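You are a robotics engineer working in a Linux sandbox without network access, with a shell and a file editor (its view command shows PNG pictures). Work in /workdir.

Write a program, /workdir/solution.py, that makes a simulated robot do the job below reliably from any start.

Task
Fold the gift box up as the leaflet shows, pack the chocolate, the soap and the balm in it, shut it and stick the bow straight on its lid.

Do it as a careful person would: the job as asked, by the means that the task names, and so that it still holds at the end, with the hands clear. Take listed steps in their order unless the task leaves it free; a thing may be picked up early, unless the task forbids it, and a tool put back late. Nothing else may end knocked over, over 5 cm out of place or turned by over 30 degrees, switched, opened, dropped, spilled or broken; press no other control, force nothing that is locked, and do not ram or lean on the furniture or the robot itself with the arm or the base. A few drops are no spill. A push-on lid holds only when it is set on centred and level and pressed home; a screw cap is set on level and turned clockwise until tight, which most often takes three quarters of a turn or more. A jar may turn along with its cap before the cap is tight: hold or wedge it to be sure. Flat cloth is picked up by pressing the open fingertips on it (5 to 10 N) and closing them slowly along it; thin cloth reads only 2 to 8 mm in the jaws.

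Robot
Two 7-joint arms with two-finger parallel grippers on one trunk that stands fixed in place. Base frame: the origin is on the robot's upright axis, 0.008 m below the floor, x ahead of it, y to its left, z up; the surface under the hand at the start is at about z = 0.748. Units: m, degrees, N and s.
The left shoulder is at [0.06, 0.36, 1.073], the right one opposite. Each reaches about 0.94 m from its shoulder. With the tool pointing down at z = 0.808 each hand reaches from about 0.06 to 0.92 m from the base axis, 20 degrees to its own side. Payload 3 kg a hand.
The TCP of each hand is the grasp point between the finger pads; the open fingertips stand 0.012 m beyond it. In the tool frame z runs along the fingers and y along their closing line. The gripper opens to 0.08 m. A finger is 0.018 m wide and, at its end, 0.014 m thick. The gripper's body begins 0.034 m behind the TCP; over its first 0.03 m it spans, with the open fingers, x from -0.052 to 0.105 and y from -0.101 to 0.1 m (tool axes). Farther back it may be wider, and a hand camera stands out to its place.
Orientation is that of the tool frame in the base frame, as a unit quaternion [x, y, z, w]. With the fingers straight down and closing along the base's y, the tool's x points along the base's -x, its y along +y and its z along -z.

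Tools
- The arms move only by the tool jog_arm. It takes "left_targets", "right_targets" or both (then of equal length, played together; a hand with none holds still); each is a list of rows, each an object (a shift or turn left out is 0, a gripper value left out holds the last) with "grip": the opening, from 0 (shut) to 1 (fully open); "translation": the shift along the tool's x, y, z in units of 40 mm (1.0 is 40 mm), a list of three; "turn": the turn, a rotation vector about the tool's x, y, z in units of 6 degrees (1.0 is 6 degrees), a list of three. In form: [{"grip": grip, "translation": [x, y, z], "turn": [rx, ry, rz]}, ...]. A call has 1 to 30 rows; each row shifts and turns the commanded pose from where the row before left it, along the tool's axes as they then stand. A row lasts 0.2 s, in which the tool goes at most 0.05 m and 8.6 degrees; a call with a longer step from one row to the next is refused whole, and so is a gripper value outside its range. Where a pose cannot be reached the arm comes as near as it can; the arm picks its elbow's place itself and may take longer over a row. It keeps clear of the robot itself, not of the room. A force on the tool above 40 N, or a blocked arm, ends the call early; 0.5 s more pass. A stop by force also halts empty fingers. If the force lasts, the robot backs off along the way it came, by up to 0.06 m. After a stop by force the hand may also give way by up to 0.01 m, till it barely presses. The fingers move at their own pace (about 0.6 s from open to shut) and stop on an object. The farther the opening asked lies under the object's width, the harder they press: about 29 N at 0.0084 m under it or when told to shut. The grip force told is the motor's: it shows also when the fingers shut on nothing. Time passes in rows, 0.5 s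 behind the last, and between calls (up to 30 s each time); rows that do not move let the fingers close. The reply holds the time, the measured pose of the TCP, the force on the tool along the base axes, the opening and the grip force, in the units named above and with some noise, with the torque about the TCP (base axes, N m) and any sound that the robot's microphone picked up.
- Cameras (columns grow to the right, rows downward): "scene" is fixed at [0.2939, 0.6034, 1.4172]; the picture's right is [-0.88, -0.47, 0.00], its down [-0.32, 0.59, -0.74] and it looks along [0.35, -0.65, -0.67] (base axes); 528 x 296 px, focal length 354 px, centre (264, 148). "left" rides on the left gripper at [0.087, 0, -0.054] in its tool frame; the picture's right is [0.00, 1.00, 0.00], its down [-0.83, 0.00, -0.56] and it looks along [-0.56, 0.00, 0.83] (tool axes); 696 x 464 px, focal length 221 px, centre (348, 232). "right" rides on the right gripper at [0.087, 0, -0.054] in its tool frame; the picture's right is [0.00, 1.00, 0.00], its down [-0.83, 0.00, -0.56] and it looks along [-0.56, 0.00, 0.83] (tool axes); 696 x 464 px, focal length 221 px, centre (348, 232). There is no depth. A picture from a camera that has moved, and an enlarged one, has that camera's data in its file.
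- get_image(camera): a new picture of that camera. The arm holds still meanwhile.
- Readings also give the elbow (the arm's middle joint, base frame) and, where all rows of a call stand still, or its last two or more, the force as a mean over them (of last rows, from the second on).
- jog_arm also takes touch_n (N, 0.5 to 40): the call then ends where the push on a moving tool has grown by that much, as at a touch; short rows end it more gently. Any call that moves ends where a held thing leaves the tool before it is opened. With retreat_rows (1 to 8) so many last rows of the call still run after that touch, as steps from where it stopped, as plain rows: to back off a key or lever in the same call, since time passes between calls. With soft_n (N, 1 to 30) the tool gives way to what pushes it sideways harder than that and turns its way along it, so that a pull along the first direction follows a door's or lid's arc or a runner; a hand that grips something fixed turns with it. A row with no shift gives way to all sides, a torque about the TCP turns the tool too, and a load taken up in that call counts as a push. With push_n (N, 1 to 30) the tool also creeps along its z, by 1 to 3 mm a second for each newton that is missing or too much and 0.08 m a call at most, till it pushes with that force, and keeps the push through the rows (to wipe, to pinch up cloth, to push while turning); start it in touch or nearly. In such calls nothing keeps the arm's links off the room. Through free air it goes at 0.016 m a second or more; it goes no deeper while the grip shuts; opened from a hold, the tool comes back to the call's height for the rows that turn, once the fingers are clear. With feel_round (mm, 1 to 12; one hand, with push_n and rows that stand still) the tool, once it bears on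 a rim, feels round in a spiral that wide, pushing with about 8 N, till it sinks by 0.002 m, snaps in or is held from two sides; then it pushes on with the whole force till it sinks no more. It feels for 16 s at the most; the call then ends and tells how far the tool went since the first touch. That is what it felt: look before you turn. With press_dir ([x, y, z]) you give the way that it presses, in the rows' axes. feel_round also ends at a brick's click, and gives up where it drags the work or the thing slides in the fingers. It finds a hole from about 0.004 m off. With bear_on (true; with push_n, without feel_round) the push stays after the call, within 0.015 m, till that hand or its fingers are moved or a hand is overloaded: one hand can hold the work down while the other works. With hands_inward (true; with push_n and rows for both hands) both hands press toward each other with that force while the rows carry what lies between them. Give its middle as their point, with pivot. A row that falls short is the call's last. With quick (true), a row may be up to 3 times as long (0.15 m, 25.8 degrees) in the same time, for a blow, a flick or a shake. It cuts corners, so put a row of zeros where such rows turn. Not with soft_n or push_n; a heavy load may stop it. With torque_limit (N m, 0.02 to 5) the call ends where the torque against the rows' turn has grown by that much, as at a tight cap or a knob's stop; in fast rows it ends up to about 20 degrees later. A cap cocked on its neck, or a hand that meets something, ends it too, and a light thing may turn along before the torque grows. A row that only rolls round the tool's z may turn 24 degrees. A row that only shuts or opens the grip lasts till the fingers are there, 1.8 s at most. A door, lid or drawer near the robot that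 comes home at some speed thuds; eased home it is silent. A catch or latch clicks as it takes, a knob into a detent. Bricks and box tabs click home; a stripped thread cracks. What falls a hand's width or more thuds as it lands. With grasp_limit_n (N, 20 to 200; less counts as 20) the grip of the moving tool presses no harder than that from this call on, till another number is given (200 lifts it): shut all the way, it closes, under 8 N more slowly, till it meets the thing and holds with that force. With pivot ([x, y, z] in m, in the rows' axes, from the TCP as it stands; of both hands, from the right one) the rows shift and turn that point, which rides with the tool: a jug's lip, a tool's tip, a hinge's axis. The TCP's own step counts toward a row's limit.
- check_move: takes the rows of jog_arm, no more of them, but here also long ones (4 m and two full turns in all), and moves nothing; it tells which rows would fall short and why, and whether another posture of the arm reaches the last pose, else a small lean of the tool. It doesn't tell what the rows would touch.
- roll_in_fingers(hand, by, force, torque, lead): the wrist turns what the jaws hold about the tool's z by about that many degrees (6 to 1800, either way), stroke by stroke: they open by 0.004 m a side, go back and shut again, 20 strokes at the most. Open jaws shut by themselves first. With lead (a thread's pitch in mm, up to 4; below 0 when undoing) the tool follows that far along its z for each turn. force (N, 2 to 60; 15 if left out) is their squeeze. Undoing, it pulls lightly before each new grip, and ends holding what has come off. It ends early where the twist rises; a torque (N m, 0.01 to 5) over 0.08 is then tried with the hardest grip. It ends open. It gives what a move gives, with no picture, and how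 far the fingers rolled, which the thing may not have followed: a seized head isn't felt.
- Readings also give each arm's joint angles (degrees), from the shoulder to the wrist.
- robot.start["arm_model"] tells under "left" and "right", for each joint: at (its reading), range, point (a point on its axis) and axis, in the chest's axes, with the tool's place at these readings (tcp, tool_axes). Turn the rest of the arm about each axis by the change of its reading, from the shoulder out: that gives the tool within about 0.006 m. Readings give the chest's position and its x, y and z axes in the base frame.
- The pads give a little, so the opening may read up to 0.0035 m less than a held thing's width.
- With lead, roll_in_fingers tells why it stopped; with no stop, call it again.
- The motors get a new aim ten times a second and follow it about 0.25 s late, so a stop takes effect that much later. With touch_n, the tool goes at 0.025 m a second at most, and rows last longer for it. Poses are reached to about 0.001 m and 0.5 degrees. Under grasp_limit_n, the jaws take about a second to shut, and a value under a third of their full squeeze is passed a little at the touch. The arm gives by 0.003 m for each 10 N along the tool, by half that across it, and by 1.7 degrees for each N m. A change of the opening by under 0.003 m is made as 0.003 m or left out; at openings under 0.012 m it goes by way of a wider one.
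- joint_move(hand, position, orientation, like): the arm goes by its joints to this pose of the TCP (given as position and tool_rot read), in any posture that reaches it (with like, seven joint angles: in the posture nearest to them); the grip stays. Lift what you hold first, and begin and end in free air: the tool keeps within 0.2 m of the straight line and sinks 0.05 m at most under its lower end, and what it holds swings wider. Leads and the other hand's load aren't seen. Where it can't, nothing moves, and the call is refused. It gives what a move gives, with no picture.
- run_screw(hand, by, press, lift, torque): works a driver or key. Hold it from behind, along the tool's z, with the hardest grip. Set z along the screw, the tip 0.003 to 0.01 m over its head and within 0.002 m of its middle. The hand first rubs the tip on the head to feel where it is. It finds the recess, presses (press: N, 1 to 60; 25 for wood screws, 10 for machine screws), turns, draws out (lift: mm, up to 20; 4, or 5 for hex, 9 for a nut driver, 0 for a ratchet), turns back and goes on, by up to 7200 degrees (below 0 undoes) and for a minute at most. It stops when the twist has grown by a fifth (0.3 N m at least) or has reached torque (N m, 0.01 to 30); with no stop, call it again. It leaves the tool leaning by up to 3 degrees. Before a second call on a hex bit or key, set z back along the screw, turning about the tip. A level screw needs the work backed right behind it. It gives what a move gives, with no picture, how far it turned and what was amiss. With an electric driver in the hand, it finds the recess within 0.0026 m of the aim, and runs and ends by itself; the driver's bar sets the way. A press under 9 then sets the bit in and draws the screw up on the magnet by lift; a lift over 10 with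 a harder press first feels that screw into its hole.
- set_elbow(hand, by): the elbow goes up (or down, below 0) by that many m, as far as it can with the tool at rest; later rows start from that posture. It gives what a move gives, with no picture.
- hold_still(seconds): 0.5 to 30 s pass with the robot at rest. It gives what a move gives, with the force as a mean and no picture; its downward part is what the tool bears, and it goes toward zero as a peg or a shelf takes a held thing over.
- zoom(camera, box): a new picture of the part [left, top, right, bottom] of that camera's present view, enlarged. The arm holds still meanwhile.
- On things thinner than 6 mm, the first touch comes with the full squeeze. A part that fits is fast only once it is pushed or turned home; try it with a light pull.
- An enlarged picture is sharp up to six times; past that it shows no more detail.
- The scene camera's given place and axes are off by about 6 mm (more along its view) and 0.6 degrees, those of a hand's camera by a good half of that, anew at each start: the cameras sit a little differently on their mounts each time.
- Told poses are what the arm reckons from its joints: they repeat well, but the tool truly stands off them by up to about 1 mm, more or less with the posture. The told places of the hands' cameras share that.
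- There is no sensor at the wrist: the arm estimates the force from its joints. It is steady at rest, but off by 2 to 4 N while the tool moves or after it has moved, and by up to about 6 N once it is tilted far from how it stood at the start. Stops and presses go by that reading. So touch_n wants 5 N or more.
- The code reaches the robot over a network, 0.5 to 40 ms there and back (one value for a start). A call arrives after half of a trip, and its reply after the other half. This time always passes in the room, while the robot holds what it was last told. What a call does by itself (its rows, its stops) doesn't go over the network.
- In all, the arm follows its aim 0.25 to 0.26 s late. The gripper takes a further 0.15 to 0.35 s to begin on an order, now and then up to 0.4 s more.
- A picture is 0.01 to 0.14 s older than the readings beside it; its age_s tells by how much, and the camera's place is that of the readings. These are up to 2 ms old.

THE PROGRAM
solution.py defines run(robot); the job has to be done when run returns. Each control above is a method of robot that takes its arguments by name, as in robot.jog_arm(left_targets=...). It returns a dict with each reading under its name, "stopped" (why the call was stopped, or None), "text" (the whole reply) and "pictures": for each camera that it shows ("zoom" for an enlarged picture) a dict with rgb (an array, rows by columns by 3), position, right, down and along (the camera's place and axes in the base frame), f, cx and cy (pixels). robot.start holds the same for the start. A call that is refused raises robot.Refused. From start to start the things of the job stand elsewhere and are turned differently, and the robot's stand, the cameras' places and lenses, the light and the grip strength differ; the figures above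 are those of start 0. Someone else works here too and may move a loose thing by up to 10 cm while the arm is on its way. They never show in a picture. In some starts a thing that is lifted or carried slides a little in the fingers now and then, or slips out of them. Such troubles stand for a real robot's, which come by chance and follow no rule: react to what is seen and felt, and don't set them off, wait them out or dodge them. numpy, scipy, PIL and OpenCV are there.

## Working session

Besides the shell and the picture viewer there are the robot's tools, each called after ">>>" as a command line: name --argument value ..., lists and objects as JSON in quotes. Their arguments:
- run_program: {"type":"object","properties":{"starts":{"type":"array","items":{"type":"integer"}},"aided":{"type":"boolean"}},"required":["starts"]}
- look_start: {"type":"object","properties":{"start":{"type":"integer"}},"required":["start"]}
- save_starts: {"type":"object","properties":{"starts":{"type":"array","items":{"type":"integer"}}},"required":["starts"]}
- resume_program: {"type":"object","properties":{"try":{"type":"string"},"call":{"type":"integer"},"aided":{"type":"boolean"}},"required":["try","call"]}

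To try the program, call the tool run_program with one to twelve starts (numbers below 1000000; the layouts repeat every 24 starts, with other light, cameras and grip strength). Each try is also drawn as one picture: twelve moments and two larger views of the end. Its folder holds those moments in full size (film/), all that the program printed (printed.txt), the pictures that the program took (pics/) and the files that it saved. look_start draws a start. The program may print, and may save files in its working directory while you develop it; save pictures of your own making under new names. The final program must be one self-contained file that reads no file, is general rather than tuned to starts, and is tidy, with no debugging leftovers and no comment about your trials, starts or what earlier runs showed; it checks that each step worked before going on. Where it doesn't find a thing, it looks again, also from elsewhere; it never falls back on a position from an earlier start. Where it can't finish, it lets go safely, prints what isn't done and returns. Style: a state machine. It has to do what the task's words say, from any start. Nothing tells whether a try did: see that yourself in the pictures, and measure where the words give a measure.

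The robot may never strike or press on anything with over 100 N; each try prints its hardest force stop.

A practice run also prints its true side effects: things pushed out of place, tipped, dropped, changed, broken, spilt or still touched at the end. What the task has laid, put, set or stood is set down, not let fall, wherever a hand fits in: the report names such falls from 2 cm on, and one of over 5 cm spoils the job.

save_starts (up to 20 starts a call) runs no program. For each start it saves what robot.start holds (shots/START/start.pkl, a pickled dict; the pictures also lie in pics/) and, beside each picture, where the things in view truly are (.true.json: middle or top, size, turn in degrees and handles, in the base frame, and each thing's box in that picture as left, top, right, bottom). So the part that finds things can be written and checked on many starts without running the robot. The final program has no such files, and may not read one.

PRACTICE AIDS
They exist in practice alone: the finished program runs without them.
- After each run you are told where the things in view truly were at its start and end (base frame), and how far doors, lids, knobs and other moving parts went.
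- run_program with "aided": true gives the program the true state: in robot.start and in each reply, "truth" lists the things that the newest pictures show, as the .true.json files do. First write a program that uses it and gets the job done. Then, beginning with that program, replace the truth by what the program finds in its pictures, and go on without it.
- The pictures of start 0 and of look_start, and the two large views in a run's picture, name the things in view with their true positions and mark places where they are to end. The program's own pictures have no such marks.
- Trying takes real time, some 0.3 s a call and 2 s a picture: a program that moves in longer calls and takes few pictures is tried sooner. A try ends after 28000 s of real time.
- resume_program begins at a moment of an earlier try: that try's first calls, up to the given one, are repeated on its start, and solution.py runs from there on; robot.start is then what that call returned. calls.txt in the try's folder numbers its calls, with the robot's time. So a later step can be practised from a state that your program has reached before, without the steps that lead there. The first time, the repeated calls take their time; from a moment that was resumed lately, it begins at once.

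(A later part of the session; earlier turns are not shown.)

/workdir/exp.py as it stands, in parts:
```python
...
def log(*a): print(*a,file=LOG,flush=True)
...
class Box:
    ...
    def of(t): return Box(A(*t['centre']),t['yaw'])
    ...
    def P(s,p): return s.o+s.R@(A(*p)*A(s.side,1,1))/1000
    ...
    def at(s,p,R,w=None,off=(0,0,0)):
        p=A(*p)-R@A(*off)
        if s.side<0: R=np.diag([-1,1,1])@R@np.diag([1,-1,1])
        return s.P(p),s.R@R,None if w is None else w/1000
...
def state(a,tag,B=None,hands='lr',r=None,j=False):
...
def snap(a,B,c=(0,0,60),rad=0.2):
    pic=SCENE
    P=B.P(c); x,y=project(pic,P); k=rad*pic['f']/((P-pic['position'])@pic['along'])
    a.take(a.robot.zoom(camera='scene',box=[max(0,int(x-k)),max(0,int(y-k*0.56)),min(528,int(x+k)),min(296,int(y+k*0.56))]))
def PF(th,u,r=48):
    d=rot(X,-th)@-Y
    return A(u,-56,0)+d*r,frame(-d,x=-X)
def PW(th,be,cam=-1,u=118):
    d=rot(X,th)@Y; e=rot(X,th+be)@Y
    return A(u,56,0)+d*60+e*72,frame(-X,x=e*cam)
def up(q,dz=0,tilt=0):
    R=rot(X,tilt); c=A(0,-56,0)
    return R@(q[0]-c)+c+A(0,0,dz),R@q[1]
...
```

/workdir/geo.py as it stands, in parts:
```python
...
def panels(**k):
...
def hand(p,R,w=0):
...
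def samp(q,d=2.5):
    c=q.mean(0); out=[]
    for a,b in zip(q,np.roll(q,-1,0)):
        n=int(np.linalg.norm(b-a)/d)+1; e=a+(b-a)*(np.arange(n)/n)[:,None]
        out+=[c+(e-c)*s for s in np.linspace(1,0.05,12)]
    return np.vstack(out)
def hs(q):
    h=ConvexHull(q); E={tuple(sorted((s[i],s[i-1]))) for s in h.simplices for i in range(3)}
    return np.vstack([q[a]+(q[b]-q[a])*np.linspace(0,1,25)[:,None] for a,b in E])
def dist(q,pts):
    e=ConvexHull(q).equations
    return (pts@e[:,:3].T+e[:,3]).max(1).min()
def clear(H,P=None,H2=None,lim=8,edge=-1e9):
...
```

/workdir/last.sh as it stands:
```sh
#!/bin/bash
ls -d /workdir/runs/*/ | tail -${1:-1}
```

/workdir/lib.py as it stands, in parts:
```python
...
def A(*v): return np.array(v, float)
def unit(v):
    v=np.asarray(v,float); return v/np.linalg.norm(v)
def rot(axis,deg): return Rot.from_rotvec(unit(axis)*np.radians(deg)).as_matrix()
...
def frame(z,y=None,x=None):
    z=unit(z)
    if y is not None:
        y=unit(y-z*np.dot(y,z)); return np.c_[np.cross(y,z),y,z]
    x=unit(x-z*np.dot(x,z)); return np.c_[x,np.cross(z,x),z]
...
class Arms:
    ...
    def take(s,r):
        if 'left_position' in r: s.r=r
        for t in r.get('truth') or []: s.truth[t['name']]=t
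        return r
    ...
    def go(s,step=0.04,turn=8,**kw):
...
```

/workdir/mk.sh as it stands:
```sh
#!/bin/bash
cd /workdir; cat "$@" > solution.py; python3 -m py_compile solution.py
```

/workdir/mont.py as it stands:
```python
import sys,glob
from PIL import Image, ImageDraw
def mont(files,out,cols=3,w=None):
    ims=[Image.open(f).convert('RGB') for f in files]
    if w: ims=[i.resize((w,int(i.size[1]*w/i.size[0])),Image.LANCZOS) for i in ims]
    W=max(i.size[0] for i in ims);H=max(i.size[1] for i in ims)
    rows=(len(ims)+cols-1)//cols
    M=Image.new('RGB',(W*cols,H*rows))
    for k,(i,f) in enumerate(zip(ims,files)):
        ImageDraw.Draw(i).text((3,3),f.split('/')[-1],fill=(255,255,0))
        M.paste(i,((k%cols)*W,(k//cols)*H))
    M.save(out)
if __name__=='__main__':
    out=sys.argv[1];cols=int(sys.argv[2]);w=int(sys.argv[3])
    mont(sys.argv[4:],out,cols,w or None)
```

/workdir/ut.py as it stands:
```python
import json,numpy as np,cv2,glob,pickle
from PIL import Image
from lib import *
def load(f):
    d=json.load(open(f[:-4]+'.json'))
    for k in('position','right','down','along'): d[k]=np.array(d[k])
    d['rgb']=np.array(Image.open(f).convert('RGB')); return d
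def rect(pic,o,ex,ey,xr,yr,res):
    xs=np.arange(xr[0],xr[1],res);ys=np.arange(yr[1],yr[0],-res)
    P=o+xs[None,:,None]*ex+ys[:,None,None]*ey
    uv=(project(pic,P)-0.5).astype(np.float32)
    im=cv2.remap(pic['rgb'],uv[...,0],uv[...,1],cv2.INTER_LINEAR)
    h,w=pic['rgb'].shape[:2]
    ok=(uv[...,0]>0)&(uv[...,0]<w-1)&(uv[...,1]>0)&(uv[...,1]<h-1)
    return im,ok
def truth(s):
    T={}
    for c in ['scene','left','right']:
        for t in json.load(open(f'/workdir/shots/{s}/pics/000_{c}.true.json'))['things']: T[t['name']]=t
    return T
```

>>> resume_program --try "019_start19" --call 10 --aided true

```text
start 19: the program ran to its end; ended at 42 s after 14 calls; force stops 0; side effects: gift box front is still touched; gift box right dust is still touched; picture: runs/020_start19/film.png
truly, at the start (base frame, m): gift box middle [0.6, 0.074, 0.739], turned -84.0 degrees; chocolate middle [0.636, -0.328, 0.754], turned -71.0 degrees; gift box inside top [0.604, 0.075, 0.74], turned -84.0 degrees; soap middle [0.594, -0.251, 0.755], turned -71.0 degrees; balm middle [0.684, -0.221, 0.754], turned -71.0 degrees; bow middle [0.779, -0.266, 0.757], turned -71.0 degrees; gift box front wall middle [0.515, 0.065, 0.739], turned to 0.0 degrees (shut 90.0, open 0.0); gift box left front ear middle [0.505, 0.173, 0.739], turned to -0.0 degrees (shut 90.0, open 0.0); gift box left outer wall middle [0.588, 0.19, 0.739], turned to -0.0 degrees (shut 90.0, open 0.0); gift box left wall top middle [0.584, 0.222, 0.739], turned to 0.0 degrees (shut 90.0, open 0.0); gift box back wall middle [0.686, 0.083, 0.739], turned to -0.0 degrees (shut 90.0, open 0.0); gift box right front ear middle [0.528, -0.042, 0.739], turned to -0.0 degrees (shut 90.0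, open 0.0); gift box left inner wall middle [0.581, 0.254, 0.739], turned to 0.0 degrees (shut 90.0, open 0.0); gift box left back ear middle [0.673, 0.191, 0.739], turned to 0.0 degrees (shut 90.0, open 0.0); gift box right outer wall middle [0.612, -0.041, 0.739], turned to -0.0 degrees (shut 90.0, open 0.0); gift box right wall top middle [0.616, -0.073, 0.739], turned to 0.0 degrees (shut 90.0, open 0.0)
truly, at the end (base frame, m): gift box middle [0.561, 0.066, 0.74], turned -89.0 degrees; chocolate middle [0.636, -0.329, 0.754], turned -71.0 degrees; gift box inside top [0.565, 0.066, 0.741], turned -89.0 degrees; soap middle [0.594, -0.252, 0.755], turned -71.0 degrees; balm middle [0.684, -0.222, 0.754], turned -71.0 degrees; bow middle [0.778, -0.267, 0.757], turned -71.0 degrees; gift box right lid wing middle [0.675, -0.031, 0.827], turned to 0.4 degrees (shut 90.0, open 0.0); gift box right front ear middle [0.48, -0.044, 0.747], turned to -0.0 degrees (shut 90.0, open 0.0); gift box front wall middle [0.476, 0.064, 0.747], turned to 14.8 degrees (shut 90.0, open 0.0); gift box right back ear middle [0.622, -0.041, 0.77], turned to -0.2 degrees (shut 90.0, open 0.0); gift box right outer wall middle [0.564, -0.05, 0.741], turned to -0.0 degrees (shut 90.0, open 0.0); gift box lid middle [0.671, 0.069, 0.826], turned to -58.4 degrees (shut 90.0, open 0.0); gift box tuck flap middle [0.744, 0.071, 0.862], turned to 0.4 degrees (shut 90.0, open 0.0); gift box right wall top middle [0.564, -0.082, 0.741], turned to -0.1 degrees (shut 90.0, open 0.0); gift box back wall middle [0.62, 0.067, 0.771], turned to 84.2 degrees (shut 90.0, open 0.0); gift box right inner wall middle [0.565, -0.114, 0.742], turned to -0.0 degrees (shut 90.0, open 0.0)
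truly, parts that move: gift box front wall turns from 90 (shut) to 0 (open) degrees: 0 at the start, -4.3 to 14.8 on the way, 14.8 at the end; gift box left front ear turns from 90 (shut) to 0 (open) degrees: -0 at the start, -0 to -0 on the way, -0 at the end; gift box left outer wall turns from 90 (shut) to 0 (open) degrees: -0 at the start, -0 to -0 on the way, -0 at the end; gift box left wall top turns from 90 (shut) to 0 (open) degrees: 0 at the start, 0 to 0 on the way, -0 at the end; gift box back wall turns from 90 (shut) to 0 (open) degrees: -0 at the start, -0.8 to 137.2 on the way, 84.2 at the end; gift box right front ear turns from 90 (shut) to 0 (open) degrees: -0 at the start, -0 to -0 on the way, -0 at the end; gift box left inner wall turns from 90 (shut) to 0 (open) degrees: 0 at the start, 0 to 0 on the way, 0 at the end; gift box left back ear turns from 90 (shut) to 0 (open) degrees: 0 at the start, 0 to 0 on the way, -0 at the end
```

```bash
cd /workdir && d=$(./last.sh); cat $d/log.txt; ls $d/pics | grep zoom; tail -2 $d/calls.txt | cut -c1-80
```

```text
in 22.5 f=-4 | 3,-2,191 y0 t19 L[68.2,-103.2,222.3]F[3,0,-2]w1.8J[57,7,-1,142,-112,61,61] R[118.0,174.0,128.6]F[1,-1,0]w59.8J[-25,74,52,82,52,56,-22]
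pinch 24.0  | 3,-3,191 y0 t19 L[68.2,-103.4,222.4]F[3,0,-2]w1.8 R[117.8,174.1,129.0]F[0,0,-1]w1.9
b15 26.1 b=17 f=11 lid=10 | 3,1,117 y0 t3 L[68.5,-103.4,132.1]F[1,-2,-1]w1.8 R[118.7,180.1,156.3]F[1,-1,-3]w1.8
b50 28.0 b=52 f=13 | 4,1,30 y0 t1 L[69.5,-102.7,43.0]F[4,-1,-1]w1.8 R[118.2,128.3,140.0]F[0,-2,-1]w1.8
b90 29.9 b=92 lid=8 | 3,1,20 y0 t0 L[68.3,-102.9,32.3]F[3,-2,0]w1.8 R[118.0,42.9,151.4]F[0,-1,-2]w1.8
b120 31.4 b=121 lid=4 | 3,1,21 y0 t1 L[68.3,-103.1,32.5]F[4,-1,0]w1.8 R[117.9,-15.3,131.7]F[1,1,-1]w1.9
b137 32.5 b=137 | 3,1,20 y0 t0 L[68.6,-103.3,32.4]F[2,-2,0]w1.8J[59,38,-1,131,-118,69,81] R[117.8,-42.9,107.6]F[1,1,-3]w1.9J[-59,93,68,131,25,22,-184]
hold 36.0 lid=2 | 3,1,21 y0 t1 L[68.7,-103.1,32.3]F[2,-2,0]w1.8 R[117.9,-42.9,107.9]F[0,1,-3]w1.9
back 38.3 b=82 lid=-2 | 3,1,1 y0 t0 L[68.7,-102.6,12.8]F[1,1,0]w1.8 R[118.0,78.3,131.1]F[2,-2,1]w1.9
lid-15 39.2 b=86 lid=-15 | 3,1,1 y0 t0 L[69.0,-103.1,13.0]F[1,-1,0]w1.8 R[118.2,86.0,128.9]F[3,0,-1]w1.9
lid-30 40.1 lid=-30 | 3,1,1 y0 t1 L[69.0,-103.0,13.2]F[1,0,0]w1.8 R[118.2,102.5,119.8]F[3,0,-1]w1.9
lid-45 41.0 lid=-46 | 3,1,0 y0 t0 L[69.1,-102.6,12.4]F[1,0,0]w1.8 R[118.1,116.4,106.9]F[1,-1,1]w1.9
lid-60 41.9 lid=-58 | 3,1,1 y0 t1 L[69.1,-102.6,12.5]F[1,-1,0]w1.8 R[117.5,127.1,95.3]F[1,0,8]w1.9
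025_zoom.json
025_zoom.png
23 41.0 s jog_arm
24 41.9 s jog_arm
```

```bash
cd /workdir
python3 - <<'EOF'
from geo import *
import itertools
def mind(H,P,skip):
    best=(99,'')
    for n,q in H.items():
        d=q[:,2].min()-(12 if n[0]!='f' else 0)
        if d<best[0]: best=(d,n+'/table')
        for m,s in P.items():
            if m in skip and n[0]=='f': continue
            d=dist(q,s)
            if d<best[0]: best=(d,n+'/'+m)
    return best
res=[]
PP={al:{n:samp(q,5) for n,q in panels(f=90,b=82+(8 if al else 0),lid=-22,rbe=al).items() if n in('b','lid','rw','rbe','rfe','f')} for al in(0,45,90,120)}
for az,tilt,roll in itertools.product((-20,0,20,40),(30,40,50),(-60,-40,-20,0,20,40)):
    R=rot(Z,az)@rot(Y,tilt)@rot(Z,roll-az)@frame(-Z,x=-Y)
    worst=(99,'')
    for al in PP:
        W=rot(X,-8 if al==0 else 0); e=W@rot(Z,-al)@X; n=W@rot(Z,-al)@Y
        tip=A(83.5,56,0)+W@Z*38+e*38+n*(20 if al==0 else 10)
        worst=min(worst,mind(hand(tip-R[:,2]*12,R),PP[al],('rbe',))+(al,))
    res.append((round(worst[0],1),worst[1:],az,tilt,roll))
for r in sorted(res)[::-1][:10]: print(r)
EOF
```

```text
(np.float64(1.8), ('body/table', 0), -20, 40, 20)
(np.float64(-0.4), ('block/rw', 45), 0, 40, 40)
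(np.float64(-0.9), ('block/rw', 0), -20, 40, 40)
(np.float64(-3.0), ('block/rw', 0), -20, 30, 20)
(np.float64(-5.5), ('block/rw', 45), 0, 30, 40)
(np.float64(-5.7), ('body/table', 0), 0, 40, 20)
(np.float64(-5.7), ('body/table', 0), -20, 40, 0)
(np.float64(-5.7), ('body/rw', 0), -20, 30, 0)
(np.float64(-7.2), ('body/rw', 0), 0, 30, 20)
(np.float64(-9.2), ('body/rw', 0), -20, 40, -20)
```

```bash
cd /workdir && cat >> geo.py <<'EOF'
def mind(H,P,skip=(),H2=None):
    best=(99,'')
    for n,q in H.items():
        d=q[:,2].min()
        if d<best[0]: best=(d,n+'/table')
        for m,s in P.items():
            if m in skip and n[0]=='f': continue
            d=dist(q,s)
            if d<best[0]: best=(d,n+'/'+m)
    return round(float(best[0]),1),best[1]
def S(P,H=None): return {**{n:samp(q,5) for n,q in P.items()},**{'o.'+n:hs(q) for n,q in (H or {}).items()}}
EOF
python3 - <<'EOF'
from geo import *
import itertools
HL=hand(A(-58,-56,48),rot(Y,-25)@frame(-Z,x=-X),2)
print('holder',clear(HL,panels(f=90,b=82,lid=-25),lim=15))
for nm,s in(('rfe',-1),('rbe',1)):
    res=[]
    PP={al:S({n:q for n,q in panels(f=90,b=82+(8 if al and s>0 else 0),lid=-22,**{'rfe':60,nm:al}).items() if n in('b','lid','rw','rbe','rfe','f')},HL) for al in(0,45,80,110)}
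    for az,tilt,h in itertools.product((-40,-25,-10,0),(50,60,68),(30,38)):
        R=rot(Z,az)@rot(Y,tilt)@frame(-Z,x=-X)
        worst=(99,'')
        for al in PP:
            W=rot(X,-8 if al==0 and s>0 else 0); e=W@rot(Z,-al*s)@X; n=W@rot(Z,-al*s)@Y*s
            tip=A(83.5,56*s,0)+W@Z*h+e*36+n*(4+14*abs(n@R[:,1])+9*abs(n@R[:,0])+(6 if al==0 else -3))
            worst=min(worst,mind(hand(tip-R[:,2]*12,R),PP[al],(nm,))+(al,))
        res.append((worst,az,tilt,h))
    for r in sorted(res)[::-1][:5]: print(nm,r)
EOF
```

```text
holder f+t/f 1, f+t/lfe 12, f+k/f 2, f+k/lfe 9, f-t/f 1, f-t/lfe 12, f-k/f 2, f-k/lfe 9, body/f 13, body/lfe 12
rfe ((15.1, 'f-k/f', 110), -25, 60, 38)
rfe ((15.1, 'f-k/f', 110), -25, 50, 38)
rfe ((13.2, 'f-k/f', 110), -25, 60, 30)
rfe ((12.7, 'f-k/f', 110), -25, 50, 30)
rfe ((12.3, 'block/table', 0), -25, 68, 38)
rbe ((7.5, 'f-k/rfe', 110), 0, 68, 38)
rbe ((3.8, 'f-k/rfe', 110), -10, 60, 38)
rbe ((3.4, 'cam/rw', 0), -25, 50, 38)
rbe ((3.0, 'body/rw', 110), 0, 60, 38)
rbe ((2.7, 'cam/rw', 0), 0, 60, 30)
```

```bash
cd /workdir && cat >> exp.py <<'EOF'
def HOLD(th=90,r=47,u=-56,lean=25):
    W=rot(X,90-th); R=rot(Y,-lean)@frame(-Z,x=-X)
    return A(u,-56,0)+W@(Z*47-R[:,2]*(r-47)),W@R
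def tipped(q,deg):
    R=rot(X,-deg); c=A(0,56,0)
    return R@(q[0]-c)+c,R@q[1]
def EAR(s,al,e=36,gap=0):
    R=rot(Z,-25 if s<0 else 0)@rot(Y,58 if s<0 else 66)@frame(-Z,x=-X)
    d=rot(Z,-al*s)@X; n=rot(Z,-al*s)@Y*s
    return A(83.5,56*s,37)+d*e+n*(1+gap+14*abs(n@R[:,1])+9*abs(n@R[:,0]))-R[:,2]*12,R
def CHAIN(th,r=103,tilt=40):
    R=rot(Y,tilt)@frame(-Z,x=-X)
    return A(85.7,-20,0)+rot(Y,-th)@A(r,0,-1)-R@A(9,0,12),R
EOF
cat > t1.py <<'EOF'
def run(robot):
    a=Arms(robot); B=Box(A(0.56,0.069,0.739),-89)
    a.go(left=[B.at(*PF(f,68),0) for f in(30,50,70,85,100)],right=[B.at(*PW(85,-50),0)]*5); state(a,'f100',B)
    a.take(robot.hold_still(seconds=3))
    a.go(left=[B.at(*PF(f,68),0) for f in(80,62)],right=[B.at(*PW(82,-25),0)]*2)
    a.go(left=B.at(*PF(62,68),36)); state(a,'open',B,'l')
    B=Box.of(a.truth['gift box']); log(B.o,B.yaw); B.o[2]=0.739
    a.go(left=[B.at(*PF(62,68,85),36),B.at(*HOLD(62,95),36),B.at(*HOLD(62),36)],step=0.03); state(a,'re',B,'l')
    a.go(left=B.at(*HOLD(62),0)); state(a,'pinch',B,'l')
    a.go(right=B.at(*PW(82,-25),40))
    a.go(left=[B.at(*up(HOLD(76),-1),0),B.at(*up(HOLD(90),-2),0)],right=[B.at(*PW(82,-25,u=170),40),B.at(*up(PW(82,-25,u=190),40),0)]); state(a,'free',B)
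    a.go(right=[B.at(*up(EAR(-1,0,80,10),60),0),B.at(*EAR(-1,0,70,10),0),B.at(*EAR(-1,0,36,8),0)]); state(a,'ear0',B,'r',j=True)
    a.go(right=[B.at(*EAR(-1,al),0) for al in(20,40,60,80,100,115,115,115,115,115,115)]); state(a,'fe',B,'r')
    a.go(right=[B.at(*EAR(-1,90,36,75),0),B.at(*EAR(1,0,80,16),0),B.at(*EAR(1,0,38,12),0)]); state(a,'ear1',B,'r',j=True)
    a.go(right=[B.at(*EAR(1,al),0) for al in(0,20,40,60,80,100,108,108,108,108,108,108)]); state(a,'be',B,'r')
    snap(a,B)
    R=CHAIN(0)[1]
    a.go(left=[B.at(*up(HOLD(90),-2),0)]+[B.at(*tipped(HOLD(90),22),0)]*3,right=[B.at(*EAR(1,90,36,70),0),B.at((225,-30,75),R,0,(9,0,12)),B.at((222,-30,24),R,0,(9,0,12)),B.at((204,-30,24),R,0,(9,0,12))]); state(a,'under',B,'r',j=True)
    a.go(left=B.at(*up(HOLD(90),-3),0),right=B.at(*CHAIN(20),0),turn=5); state(a,'scoop',B)
    a.go(right=[B.at(*CHAIN(t),0) for t in range(30,101,10)]); state(a,'up',B)
    snap(a,B)
EOF
./mk.sh lib.py exp.py t1.py
cat > show.sh <<'EOF'
#!/bin/bash
cd /workdir; d=$(./last.sh); cat $d/log.txt; grep -a -A12 Traceback $d/printed.txt | tail -5; tail -1 $d/calls.txt | cut -c1-80
f=$(ls $d/pics/*zoom.png 2>/dev/null | tail -${1:-3}); [ -n "$f" ] && python3 mont.py tmp/m.png ${2:-${1:-3}} 480 $f
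EOF
chmod +x show.sh
```

```text
(no output)
```

>>> resume_program --try "020_start19" --call 23 --aided true

```text
start 19: the program ran to its end; ended at 76 s after 17 calls; force stops 1, the hardest at 54 N; side effects: gift box front is still touched; picture: runs/021_start19/film.png
truly, at the start (base frame, m): gift box middle [0.6, 0.074, 0.739], turned -84.0 degrees; chocolate middle [0.636, -0.328, 0.754], turned -71.0 degrees; gift box inside top [0.604, 0.075, 0.74], turned -84.0 degrees; soap middle [0.594, -0.251, 0.755], turned -71.0 degrees; balm middle [0.684, -0.221, 0.754], turned -71.0 degrees; bow middle [0.779, -0.266, 0.757], turned -71.0 degrees; gift box front wall middle [0.515, 0.065, 0.739], turned to 0.0 degrees (shut 90.0, open 0.0); gift box left front ear middle [0.505, 0.173, 0.739], turned to -0.0 degrees (shut 90.0, open 0.0); gift box left outer wall middle [0.588, 0.19, 0.739], turned to -0.0 degrees (shut 90.0, open 0.0); gift box left wall top middle [0.584, 0.222, 0.739], turned to 0.0 degrees (shut 90.0, open 0.0); gift box back wall middle [0.686, 0.083, 0.739], turned to -0.0 degrees (shut 90.0, open 0.0); gift box right front ear middle [0.528, -0.042, 0.739], turned to -0.0 degrees (shut 90.0, open 0.0); gift box left inner wall middle [0.581, 0.254, 0.739], turned to 0.0 degrees (shut 90.0, open 0.0); gift box left back ear middle [0.673, 0.191, 0.739], turned to 0.0 degrees (shut 90.0, open 0.0); gift box right outer wall middle [0.612, -0.041, 0.739], turned to -0.0 degrees (shut 90.0, open 0.0); gift box right wall top middle [0.616, -0.073, 0.739], turned to 0.0 degrees (shut 90.0, open 0.0)
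truly, at the end (base frame, m): gift box middle [0.565, 0.067, 0.739], turned -89.0 degrees; chocolate middle [0.636, -0.328, 0.754], turned -71.0 degrees; gift box inside top [0.569, 0.067, 0.74], turned -89.0 degrees; soap middle [0.594, -0.251, 0.755], turned -71.0 degrees; balm middle [0.684, -0.221, 0.754], turned -71.0 degrees; bow middle [0.779, -0.266, 0.757], turned -71.0 degrees; gift box front wall middle [0.504, 0.065, 0.768], turned to 79.0 degrees (shut 90.0, open 0.0); gift box right front ear middle [0.527, -0.03, 0.771], turned to 60.6 degrees (shut 90.0, open 0.0); gift box left outer wall middle [0.563, 0.183, 0.739], turned to 0.3 degrees (shut 90.0, open 0.0); gift box right back ear middle [0.618, -0.031, 0.773], turned to 51.1 degrees (shut 90.0, open 0.0); gift box right outer wall middle [0.568, -0.049, 0.739], turned to 0.4 degrees (shut 90.0, open 0.0); gift box left wall top middle [0.562, 0.215, 0.739], turned to -0.0 degrees (shut 90.0, open 0.0); gift box right wall top middle [0.569, -0.082, 0.74], turned to 0.4 degrees (shut 90.0, open 0.0); gift box left back ear middle [0.631, 0.176, 0.765], turned to -0.2 degrees (shut 90.0, open 0.0); gift box back wall middle [0.634, 0.068, 0.766], turned to 65.7 degrees (shut 90.0, open 0.0); gift box left inner wall middle [0.561, 0.247, 0.739], turned to 0.0 degrees (shut 90.0, open 0.0)
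truly, parts that move: gift box front wall turns from 90 (shut) to 0 (open) degrees: 0 at the start, -4.3 to 100.4 on the way, 79 at the end; gift box left front ear turns from 90 (shut) to 0 (open) degrees: -0 at the start, -0 to -0 on the way, -0 at the end; gift box left outer wall turns from 90 (shut) to 0 (open) degrees: -0 at the start, -0 to 0.6 on the way, 0.3 at the end; gift box left wall top turns from 90 (shut) to 0 (open) degrees: 0 at the start, 0 to 0 on the way, -0 at the end; gift box back wall turns from 90 (shut) to 0 (open) degrees: -0 at the start, -0.8 to 137.2 on the way, 65.7 at the end; gift box right front ear turns from 90 (shut) to 0 (open) degrees: -0 at the start, -0 to 114.6 on the way, 60.6 at the end; gift box left inner wall turns from 90 (shut) to 0 (open) degrees: 0 at the start, 0 to 0 on the way, 0 at the end; gift box left back ear turns from 90 (shut) to 0 (open) degrees: 0 at the start, -0.2 to 0 on the way, -0.2 at the end
```

```bash
cd /workdir && ./show.sh 2
```

```text
f100 43.9 b=85 f=100 lid=-50 | 2,0,0 y0 t0 L[68.2,-47.4,48.2]F[-2,-6,9]w1.8 R[117.7,120.2,101.1]F[2,-1,0]w1.9
open 50.3 b=82 f=55 lid=-25 | 3,-1,0 y0 t0 L[67.6,-77.8,41.7]F[1,-1,2]w35.5
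[0.559 0.066 0.739] -89.0
re 53.0  | -1,-2,0 y0 t0 L[-56.3,-77.2,40.6]F[0,-2,-1]w35.5
pinch 54.0 f=61 | -1,-1,1 y0 t1 L[-56.4,-77.1,40.6]F[0,-1,-1]w1.9
free 57.0 b=68 f=89 | -1,1,0 y0 t1 L[-56.3,-55.0,44.5]F[-2,0,2]w1.9 R[189.0,103.7,160.2]F[-1,-1,-2]w0.0
ear0 62.1  | -1,1,0 y0 t1 R[128.9,-84.5,43.7]F[1,-1,1]w0.0J[-37,58,58,129,146,15,-38]
fe 64.9 rfe=115 | -2,2,0 y0 t1 R[90.7,-22.1,44.2]F[2,-3,1]w0.0
ear1 67.9 rbe=7 rfe=61 | -6,3,0 y3 t0 R[136.6,84.8,43.5]F[8,0,3]w0.0J[-18,56,37,103,62,41,40]
be 70.8 b=87 rbe=100 | -2,2,0 y0 t0 R[92.3,18.2,42.3]F[1,-2,-1]w0.0
under 72.2 rbe=51 | -1,2,4 y0 t4 R[187.5,7.2,52.0]F[0,-2,-1]w0.0J[-26,44,40,122,66,36,34] left hand out of reach, approached as far as the arm can: row 3 (row 3: joint 5, 6 at its end (1 is 
scoop 73.6 f=79 | 0,7,0 y0 t0 L[-55.0,-56.3,33.7]F[0,-2,4]w1.9 R[176.4,13.4,62.1]F[0,-2,-1]w0.0 stops so far: 1, the hardest at 54 N stopped in row 5 (left hand): the force on the tool passed its limit at 54 N (the readings are from 
up 76.1 b=66 | -1,6,0 y0 t0 L[-55.4,-56.3,33.7]F[1,-2,3]w1.9 R[83.0,-20.2,105.1]F[1,-1,0]w0.0 stops so far: 1, the hardest at 54 N
40 76.1 s zoom
```

View /workdir/tmp/m.png

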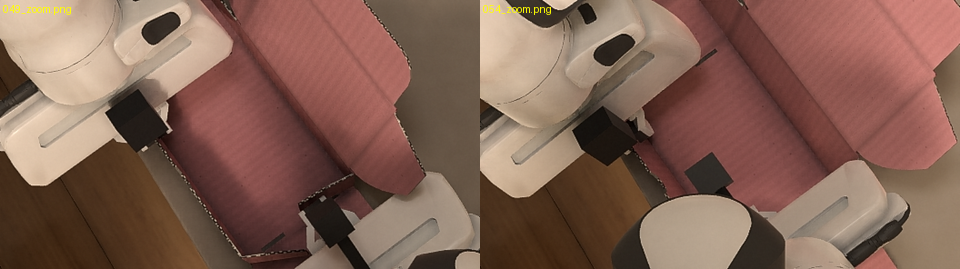

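```bash
cd /workdir && ls runs/021_start19; tail -3 runs/021_start19/calls.txt | cut -c1-200; python3 - <<'EOF'
import pickle
s=pickle.load(open('shots/19/start.pkl','rb'))
m=s['arm_model']; print(m.keys())
for h in('left','right'): print(h,m[h])
print([k for k in s])
for i in(0,1,5,19):
    s=pickle.load(open(f'shots/{i}/start.pkl','rb')); print(s['left_joint angles'],s['right_joint angles'],s['chest position'],s['arm_model']['left']['joints'][1]['point'])
EOF
```

```text
calls.txt
film
film.png
log.txt
pics
printed.txt
solution.py
38 73.6 s jog_arm
39 76.1 s jog_arm
40 76.1 s zoom
dict_keys(['left', 'right'])
left {'at': [21.1, 5.55, 6.81, 124.34, -0.89, 50.19, 28.39], 'range': [[-164.0, 164.0], [-99.0, 99.0], [-164.0, 164.0], [6.0, 174.0], [-164.0, 164.0], [-33.0, 179.0], [-209.0, 119.0]], 'point': [[0.06, 0.36, 0.0], [0.06, 0.36, 0.0], [0.0885, 0.349, 0.3145], [0.1611, 0.3105, 0.3066], [0.4674, 0.1461, 0.1239], [0.4674, 0.1461, 0.1239], [0.5447, 0.1043, 0.0168]], 'axis': [[0.0, 0.0, -1.0], [0.36, 0.9329, 0.0], [-0.0903, 0.0348, -0.9953], [0.4676, 0.8839, -0.0115], [-0.6752, 0.3655, 0.6408], [0.4764, 0.8792, 0.0005], [0.0004, -0.0008, 1.0]], 'slides': [False, False, False, False, False, False, False], 'tcp': [0.5447, 0.1043, -0.0832], 'tool_axes': [[-1.0, 0.0011, 0.0004], [0.0011, 1.0, 0.0008], [-0.0004, 0.0008, -1.0]]}
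right {'at': [4.51, -25.91, 4.72, 150.56, 2.47, 55.24, 7.31], 'range': [[-164.0, 164.0], [-99.0, 99.0], [-164.0, 164.0], [6.0, 174.0], [-164.0, 164.0], [-33.0, 179.0], [-209.0, 119.0]], 'point': [[0.06, -0.36, 0.0], [0.06, -0.36, 0.0], [-0.0776, -0.3708, 0.2842], [-0.0044, -0.3583, 0.3202], [0.3548, -0.3085, 0.1693], [0.3548, -0.3085, 0.1693], [0.4422, -0.2973, 0.0624]], 'axis': [[0.0, 0.0, 1.0], [-0.0786, 0.9969, 0.0], [-0.4355, -0.0343, 0.8995], [-0.152, 0.9877, -0.0359], [0.8154, 0.1048, -0.5693], [-0.1278, 0.9918, -0.0004], [0.0011, -0.0003, -1.0]], 'slides': [False, False, False, False, False, False, False], 'tcp': [0.4423, -0.2973, -0.0376], 'tool_axes': [[-1.0, -0.0005, -0.0011], [-0.0005, 1.0, -0.0003], [0.0011, -0.0003, -1.0]]}
['stopped', 'text', 't', 'left_position', 'left_tool_rot', 'left_force', 'left_torque', 'left_width', 'left_grasp_force', 'left_joint angles', 'left_elbow', 'right_position', 'right_tool_rot', 'right_force', 'right_torque', 'right_width', 'right_grasp_force', 'right_joint angles', 'right_elbow', 'chest position', 'chest axes', 'pictures', 'arm_model']Traceback (most recent call last):
  File "<stdin>", line 7, in <module>
KeyError: 'joints'
```

```bash
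cd /workdir && cat > kin.py <<'EOF'
import pickle,numpy as np
from lib import *
ST=pickle.load(open('/workdir/shots/19/start.pkl','rb'))
M={h:{k:np.array(v,float) for k,v in m.items()} for h,m in ST['arm_model'].items()}
C=A(*ST['chest position']); LIM=M['left']['range']
def rod(a,t):
    K=np.array([[0,-a[2],a[1]],[a[2],0,-a[0]],[-a[1],a[0],0]]); return np.eye(3)+np.sin(t)*K+(1-np.cos(t))*K@K
def fk(h,q):
    m=M[h]; R=np.eye(3); t=C.copy(); ax=[];pt=[]
    for i in range(7):
        a=unit(m['axis'][i]);p=m['point'][i]
        ax.append(R@a);pt.append(R@p+t)
        Q=rod(a,np.radians(q[i]-m['at'][i])); t=t+R@(p-Q@p); R=R@Q
    p=R@m['tcp']+t; ax=np.array(ax);pt=np.array(pt)
    return p,R@m['tool_axes'].T,np.vstack([np.cross(ax,p-pt).T,ax.T]),pt
def step(h,q,p,R,W=np.ones(7),n=4):
    q=q.copy()
    for _ in range(n):
        p0,R0,J,_=fk(h,q); E=R@R0.T
        e=np.r_[p-p0,0.5*A(E[2,1]-E[1,2],E[0,2]-E[2,0],E[1,0]-E[0,1])]
        w=W.copy()
        for _ in range(3):
            dq=np.degrees(w*(J.T@np.linalg.solve((J*w)@J.T+1e-5*np.eye(6),e)))
            bad=((q+dq<LIM[:,0])|(q+dq>LIM[:,1]))&(w>0)
            if not bad.any(): break
            w[bad]=0
        q=np.clip(q+dq*min(1,10/(np.abs(dq).max()+1e-9)),LIM[:,0],LIM[:,1])
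        if np.abs(e).max()<2e-3: break
    return q,np.linalg.norm(p-fk(h,q)[0])
class Fake:
    """kinematics only"""
    class Refused(Exception): pass
    def __init__(s,st=ST,truth=None):
        s.q={h:A(*st[h+'_joint angles']) for h in M}; s.w={h:0.08 for h in M}; s.t=0; s.truth=truth; s.note=''
        s.c={h:fk(h,s.q[h])[:2] for h in M}; s.start=s.read(); s.trace={h:[] for h in M}
    def read(s):
        r={'t':round(s.t,1),'stopped':None,'text':'t: '+s.note,'truth':s.truth}; s.note=''
        for h in M:
            p,R,_,pt=fk(h,s.q[h]); r.update({h+'_position':p,h+'_tool_rot':Rot.from_matrix(R).as_quat(),h+'_force':[0,0,0],h+'_width':max(s.w[h],0.0019),h+'_joint angles':s.q[h],h+'_elbow':pt[3]})
        return r
    def jog_arm(s,**k):
        for h in M:
            rows=k.get(h+'_targets') or []
            for row in rows:
                p,R=s.c[h]; d=R@A(*row.get('translation',(0,0,0)))*0.04; rv=np.radians(A(*row.get('turn',(0,0,0)))*6)
                q0=s.q[h]
                for f in(0.5,1):
                    s.c[h]=(p+d*f,R@Rot.from_rotvec(rv*f).as_matrix()); s.q[h],e=step(h,s.q[h],*s.c[h])
                if e>0.002: s.note=f'\n{h} SHORT {e:.3f}'
                s.trace[h].append(s.q[h]); s.w[h]=row.get('grip',s.w[h]/0.08)*0.08
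            if rows: n=len(rows)
        s.t+=0.2*n+0.5; return s.read()
    def hold_still(s,seconds): s.t+=seconds; return s.read()
    def zoom(s,**k): return {}
def family(h,q,n=60):
    """self motion through q"""
    p,R=fk(h,q)[:2]; out=[]
    for sg in(-1,1):
        c=q.copy(); d=None; L=[]
        for i in range(n):
            v=np.linalg.svd(fk(h,c)[2])[2][-1]
            v=v*(sg*np.sign(v[2]) if d is None else np.sign(v@d)); d=v
            c=c+v*6
            if ((c<LIM[:,0])|(c>LIM[:,1])).any(): break
            c,_=step(h,c,p,R); L.append(c)
        out=L[::-1]+[q] if sg<0 else out+L
    return np.array(out)
EOF
cat > tmp/k1.py <<'EOF'
import sys; sys.path.insert(0,'/workdir')
from kin import *
from ut import truth
F=Fake(truth=[truth(19)['gift box']])
for n in('019','020','021'):
    g={}; exec(open(f'/workdir/runs/{n}_start19/solution.py').read().replace("B=Box.of(a.truth['gift box']); log(B.o","B=Box(A(0.56,0.069,0.739),-89); log(B.o"),g)
    g['state']=lambda a,tag,B=None,hands='lr',r=None,j=False:print(tag,[F.q[h].round().astype(int).tolist() for h in F.q],a.r['text'][4:]) if j or n=='021' else 0
    g['run'](F)
EOF
cd tmp && python3 k1.py
```

```text
pre [[62, 38, 2, 135, -113, 73, 82], [-31, 74, 52, 81, 46, 61, -38]] 
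lift [[58, 13, -2, 141, -114, 62, 66], [-31, 74, 52, 81, 46, 61, -38]] 
in [[103, 89, -53, 149, -164, 122, 80], [-2, 95, 77, 28, 96, 98, -21]] right SHORT 0.294
b137 [[89, 99, -58, 125, -164, 114, 83], [8, 95, 67, 28, 107, 104, -173]] right SHORT 0.122
f100 [[70, 99, -65, 79, -164, 86, -11], [8, 71, 101, 28, 97, 158, -137]] right SHORT 0.591
open [[115, 99, -50, 133, -164, 95, -8], [8, 81, 101, 28, 97, 159, -137]] left SHORT 0.396
re [[115, 99, -55, 113, -164, 50, -16], [8, 81, 101, 28, 97, 159, -137]] left SHORT 0.268
pinch [[115, 99, -55, 113, -164, 50, -16], [8, 81, 101, 28, 97, 159, -137]] left SHORT 0.268
free [[88, 99, -68, 86, -164, 51, -9], [8, 82, 101, 28, 97, 159, -137]] right SHORT 0.550
ear0 [[88, 99, -68, 86, -164, 51, -9], [8, 67, 101, 28, 97, 179, -137]] right SHORT 0.453
fe [[88, 99, -68, 86, -164, 51, -9], [8, 67, 101, 28, 97, 179, -137]] right SHORT 0.484
ear1 [[88, 99, -68, 86, -164, 51, -9], [8, 67, 101, 28, 97, 179, -137]] right SHORT 0.595
be [[88, 99, -68, 86, -164, 51, -9], [8, 67, 101, 28, 97, 179, -137]] right SHORT 0.520
under [[87, 99, -61, 90, -140, 63, -16], [8, 78, 91, 28, 97, 138, -137]] right SHORT 0.418
scoop [[89, 98, -67, 87, -162, 51, -11], [8, 78, 83, 28, 97, 134, -137]] right SHORT 0.399
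up [[89, 98, -67, 87, -162, 51, -11], [8, 78, 83, 28, 97, 170, -137]] right SHORT 0.426
```

```bash
cd /workdir/tmp && sed -i "s/    g\['run'\](F)/    F.start=F.read(); g['run'](F)/" k1.py && python3 k1.py | sed -n '3,15p'
```

```text
in [[58, 7, -2, 142, -112, 60, 61], [-25, 75, 52, 81, 52, 55, -22]] 
b137 [[59, 38, -1, 131, -118, 69, 80], [-60, 95, 68, 132, 19, 21, -180]] 
f100 [[5, 41, 33, 113, -23, 42, -38], [-34, 79, 58, 94, 46, 47, -81]] 
open [[43, 31, -5, 126, -83, 15, 30], [-38, 79, 63, 100, 43, 43, -102]] 
re [[-30, 41, 47, 133, -161, 14, 66], [-38, 79, 63, 100, 43, 43, -102]] 
pinch [[-30, 41, 47, 133, -161, 14, 66], [-38, 79, 63, 100, 43, 43, -102]] 
free [[3, 43, 12, 108, -145, -29, 71], [-47, 72, 63, 106, 42, 49, -98]] 
ear0 [[3, 43, 12, 108, -145, -29, 71], [-43, 68, 60, 126, 159, 10, -61]] 
fe [[3, 43, 12, 108, -145, -29, 71], [-33, 71, 60, 111, 160, 4, -59]] 
ear1 [[3, 43, 12, 108, -145, -29, 71], [-34, 93, 71, 89, 160, -30, -87]] right SHORT 0.099
be [[3, 43, 12, 108, -145, -29, 71], [-32, 93, 71, 89, 160, -30, -86]] right SHORT 0.045
under [[-5, 48, 17, 121, -145, -29, 71], [-34, 70, 55, 98, 160, -32, -78]] right SHORT 0.019
scoop [[2, 43, 12, 107, -145, -29, 71], [-30, 69, 55, 95, 160, -33, -76]] left SHORT 0.034
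```

```bash
cd /workdir/tmp && cat > k2.py <<'EOF'
import sys; sys.path.insert(0,'/workdir')
from kin import *
for h,q in(('left',[43,31,-5,126,-83,15,30]),('right',[-47,72,63,106,42,49,-98])):
    for c in family(h,A(*q))[::5]: print(h,c.round().astype(int),fk(h,c)[3][3].round(2))
EOF
python3 k2.py
```

```text
left [128  98 -72 127 107  53 -90] [-0.07  0.07  1.01]
left [121  78 -65 126  97  36 -94] [-0.04  0.05  1.1 ]
left [110  62 -54 126  86  19 -95] [0.02 0.05 1.18]
left [ 98  50 -42 127  71   6 -89] [0.07 0.07 1.23]
left [ 90  44 -36 131  50  -1 -74] [0.11 0.09 1.25]
left [ 87  42 -35 134  27  -4 -55] [0.12 0.1  1.26]
left [ 84  40 -37 135   4  -4 -36] [0.13 0.11 1.27]
left [ 82  39 -39 135 -18  -4 -17] [0.15 0.12 1.28]
left [ 78  38 -38 132 -41  -2   2] [0.16 0.13 1.28]
left [ 70  35 -32 129 -62   2  19] [0.18 0.15 1.29]
left [ 54  32 -17 127 -77  10  28] [0.22 0.18 1.3 ]
left [ 35  31   3 126 -86  18  31] [0.25 0.22 1.3 ]
left [ 16  33  23 126 -92  28  31] [0.28 0.26 1.3 ]
left [ -2  40  42 126 -99  39  29] [0.31 0.31 1.27]
left [ -17   53   58  127 -106   53   26] [0.35 0.37 1.23]
left [ -27   70   69  128 -115   69   20] [0.37 0.43 1.15]
left [ -33   89   76  130 -126   84   13] [0.37 0.47 1.06]
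right [ 61  85 -71 108 161 135 -85] [ 0.28 -0.12  1.07]
right [ 55  72 -63 106 140 128 -97] [ 0.3  -0.15  1.14]
right [  45   59  -50  104  123  118 -105] [ 0.32 -0.19  1.19]
right [  32   50  -33  103  109  107 -110] [ 0.33 -0.25  1.23]
right [  16   45  -14  103   98   96 -112] [ 0.33 -0.3   1.24]
right [  -1   44    6  102   88   86 -113] [ 0.34 -0.36  1.24]
right [ -18   47   26  103   78   75 -112] [ 0.34 -0.41  1.23]
right [ -33   55   44  104   65   64 -108] [ 0.34 -0.47  1.21]
right [ -44   67   59  105   49   53 -102] [ 0.33 -0.52  1.16]
right [-51  80  68 107  30  44 -91] [ 0.32 -0.56  1.1 ]
right [-56  93  75 108   8  40 -78] [ 0.3  -0.57  1.03]
```

```bash
cd /workdir
sed -i 's/def HOLD(th=90,r=47,u=-56,lean=25)/def HOLD(th=90,r=47,u=-60,lean=15)/' exp.py
python3 - <<'EOF'
s=open('t1.py').read()
s=s.replace("""    a.go(left=[B.at(*PF(f,68),0) for f in(30,50""","""    a.go(left=B.at(*up(PF(15,68),20),0),right=B.at(*up(PW(138,-25),20),0)); a.go(right=B.at(*up(PW(138,-50),20),0)); state(a,'b138',B)
    for h,by in(('left',-0.06),('right',0.2)):
        a.take(robot.set_elbow(hand=h,by=by)); state(a,'elbow',B,h[0],j=True)
    a.take(robot.hold_still(seconds=2))
    a.go(left=[B.at(*up(PF(15,68),z),0) for z in(20,20,10)],right=[B.at(*up(PW(t,-50),z),0) for t,z in((120,20),(100,20),(85,10))])
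    a.go(left=[B.at(*PF(f,68),0) for f in(30,50""")
s=s.replace("state(a,'re',B,'l')","state(a,'re',B,'l',j=True)").replace("state(a,'under',B,'r'","state(a,'under',B,'lr'").replace("    snap(a,B)\n    R=","    R=")
open('t1.py','w').write(s)
EOF
./mk.sh lib.py exp.py t1.py
```

```text
(no output)
```

>>> resume_program --try "020_start19" --call 17 --aided true

```text
start 19: the program ran to its end; ended at 77 s after 22 calls; force stops 1, the hardest at 51 N; side effects: gift box front is still touched; picture: runs/022_start19/film.png
truly, at the start (base frame, m): gift box middle [0.6, 0.074, 0.739], turned -84.0 degrees; chocolate middle [0.636, -0.328, 0.754], turned -71.0 degrees; gift box inside top [0.604, 0.075, 0.74], turned -84.0 degrees; soap middle [0.594, -0.251, 0.755], turned -71.0 degrees; balm middle [0.684, -0.221, 0.754], turned -71.0 degrees; bow middle [0.779, -0.266, 0.757], turned -71.0 degrees; gift box front wall middle [0.515, 0.065, 0.739], turned to 0.0 degrees (shut 90.0, open 0.0); gift box left front ear middle [0.505, 0.173, 0.739], turned to -0.0 degrees (shut 90.0, open 0.0); gift box left outer wall middle [0.588, 0.19, 0.739], turned to -0.0 degrees (shut 90.0, open 0.0); gift box left wall top middle [0.584, 0.222, 0.739], turned to 0.0 degrees (shut 90.0, open 0.0); gift box back wall middle [0.686, 0.083, 0.739], turned to -0.0 degrees (shut 90.0, open 0.0); gift box right front ear middle [0.528, -0.042, 0.739], turned to -0.0 degrees (shut 90.0, open 0.0); gift box left inner wall middle [0.581, 0.254, 0.739], turned to 0.0 degrees (shut 90.0, open 0.0); gift box left back ear middle [0.673, 0.191, 0.739], turned to 0.0 degrees (shut 90.0, open 0.0); gift box right outer wall middle [0.612, -0.041, 0.739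], turned to -0.0 degrees (shut 90.0, open 0.0); gift box right wall top middle [0.616, -0.073, 0.739], turned to 0.0 degrees (shut 90.0, open 0.0)
truly, at the end (base frame, m): gift box middle [0.568, 0.068, 0.739], turned -89.0 degrees; chocolate middle [0.636, -0.328, 0.754], turned -71.0 degrees; gift box inside top [0.572, 0.068, 0.74], turned -89.0 degrees; soap middle [0.594, -0.251, 0.755], turned -71.0 degrees; balm middle [0.684, -0.221, 0.754], turned -71.0 degrees; bow middle [0.779, -0.266, 0.757], turned -71.0 degrees; gift box front wall middle [0.505, 0.067, 0.768], turned to 76.0 degrees (shut 90.0, open 0.0); gift box right front ear middle [0.527, -0.029, 0.772], turned to 59.0 degrees (shut 90.0, open 0.0); gift box left outer wall middle [0.565, 0.184, 0.739], turned to 0.3 degrees (shut 90.0, open 0.0); gift box right back ear middle [0.62, -0.03, 0.773], turned to 50.0 degrees (shut 90.0, open 0.0); gift box right outer wall middle [0.57, -0.048, 0.739], turned to 0.0 degrees (shut 90.0, open 0.0); gift box left wall top middle [0.565, 0.216, 0.739], turned to -0.0 degrees (shut 90.0, open 0.0); gift box right wall top middle [0.571, -0.08, 0.739], turned to 0.4 degrees (shut 90.0, open 0.0); gift box left back ear middle [0.633, 0.177, 0.765], turned to -0.2 degrees (shut 90.0, open 0.0); gift box left inner wall middle [0.564, 0.248, 0.739], turned to 0.0 degrees (shut 90.0, open 0.0); gift box back wall middle [0.636, 0.069, 0.767], turned to 66.7 degrees (shut 90.0, open 0.0)
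truly, parts that move: gift box front wall turns from 90 (shut) to 0 (open) degrees: 0 at the start, -4.3 to 100.1 on the way, 76 at the end; gift box left front ear turns from 90 (shut) to 0 (open) degrees: -0 at the start, -0 to -0 on the way, -0 at the end; gift box left outer wall turns from 90 (shut) to 0 (open) degrees: -0 at the start, -0 to 0.4 on the way, 0.3 at the end; gift box left wall top turns from 90 (shut) to 0 (open) degrees: 0 at the start, 0 to 0 on the way, -0 at the end; gift box back wall turns from 90 (shut) to 0 (open) degrees: -0 at the start, -0.8 to 137.2 on the way, 66.7 at the end; gift box right front ear turns from 90 (shut) to 0 (open) degrees: -0 at the start, -0 to 114 on the way, 59 at the end; gift box left inner wall turns from 90 (shut) to 0 (open) degrees: 0 at the start, 0 to 0 on the way, 0 at the end; gift box left back ear turns from 90 (shut) to 0 (open) degrees: 0 at the start, -0.2 to 0 on the way, -0.2 at the end
```

```bash
cd /workdir && ./show.sh 1
```

```text
b138 35.1 b=132 f=11 lid=-36 | 4,1,16 y0 t4 L[69.1,-103.3,32.1]F[3,-5,-1]w1.8 R[118.2,15.0,132.0]F[0,1,-3]w2.7
elbow 36.8  | 4,1,16 y0 t3 L[69.6,-103.2,32.1]F[3,-5,-1]w1.6J[106,55,-46,128,-103,38,92]
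elbow 38.9 b=135 lid=-40 | 4,1,16 y0 t4 R[118.1,14.6,132.4]F[0,1,-3]w2.6J[-2,40,15,117,94,78,-155] right hand out of reach, approached as far as the arm can: row 1
f100 46.5 b=88 f=100 lid=-53 | 2,1,0 y0 t0 L[68.1,-46.7,47.9]F[-1,-1,5]w1.8 R[117.1,120.0,101.6]F[0,-1,1]w1.9
open 52.8 b=86 f=55 lid=-29 | 2,2,0 y0 t0 L[68.5,-77.4,42.0]F[0,-1,0]w35.7
[0.562 0.067 0.739] -89.0
re 55.3  | -1,0,0 y0 t0 L[-59.4,-77.3,41.4]F[1,-1,0]w35.7J[5,28,18,130,-158,9,83]
pinch 56.4 f=62 | -1,0,0 y0 t0 L[-59.4,-77.3,41.3]F[1,-1,0]w1.9
free 59.4 b=68 f=90 | -1,2,0 y0 t0 L[-59.3,-54.6,46.2]F[1,-3,2]w1.9 R[189.7,102.7,160.8]F[-2,0,-1]w0.0
ear0 64.5  | -1,2,0 y0 t0 R[128.6,-84.5,43.3]F[1,-2,0]w0.0J[-2,32,28,136,134,37,1]
fe 67.2 rfe=114 | -2,2,0 y0 t0 R[90.7,-21.8,43.3]F[1,-1,2]w0.0
ear1 69.5 rbe=6 rfe=59 | -6,3,0 y3 t0 R[137.1,84.1,42.9]F[7,-2,2]w0.0J[-3,50,20,101,76,52,36]
be 72.4 b=89 rbe=98 | -3,2,0 y1 t0 R[92.0,18.3,41.9]F[1,-2,0]w0.0
under 73.5 rbe=50 | -2,1,0 y0 t0 L[-59.5,-54.3,46.1]F[0,-3,2]w1.9J[12,43,8,101,-164,-33,97] R[187.4,6.4,51.4]F[0,-3,-1]w0.0J[-7,38,20,120,78,48,30] left hand out of reach, approached as far as the arm can: row 3 (row 3: joint 5, 6 at its end (1 is 
scoop 75.0 f=76 | -1,6,0 y0 t0 L[-59.4,-57.6,29.0]F[0,-3,1]w1.9 R[176.9,13.4,62.3]F[0,-3,0]w0.0 stops so far: 1, the hardest at 51 N stopped in row 5 (left hand): the force on the tool passed its limit at 51 N (the readings are from 
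up 77.5  | -1,6,0 y0 t0 L[-59.1,-57.5,29.1]F[0,-3,0]w1.9 R[83.3,-20.0,104.8]F[1,-1,-3]w0.0 stops so far: 1, the hardest at 51 N
39 77.5 s zoom
```

```bash
cd /workdir && cp t1.py t_side.py && cat > t1.py <<'EOF'
def run(robot):
    a=Arms(robot); B=Box(A(0.56,0.069,0.739),-89)
    W=lambda th,be,w=0:B.at(*up(PW(th,be),20),w)
    def rest(tag,be=0):
        a.go(right=W(78,be,80)); state(a,tag,B,''); a.go(right=W(78,be,0))
    def fast(): a.go(right=[W(t,0) for t in(118,98,78)],step=0.1,turn=25,quick=True)
    def fold(T):
        a.go(right=[W(t,0) for t in(94,110,126,138)]); a.take(robot.hold_still(seconds=T)); state(a,'held',B)
    fast(); rest('A')
    fold(8); fast(); rest('B')
    fold(1); a.go(right=[W(t,0) for t in(126,110,94,78)],turn=2.5); rest('C')
    a.go(right=[W(80,-25),W(80,-50)]); a.take(robot.hold_still(seconds=4)); a.go(right=W(78,-25)); rest('D',-25)
EOF
./mk.sh lib.py exp.py t1.py
```

```text
(no output)
```

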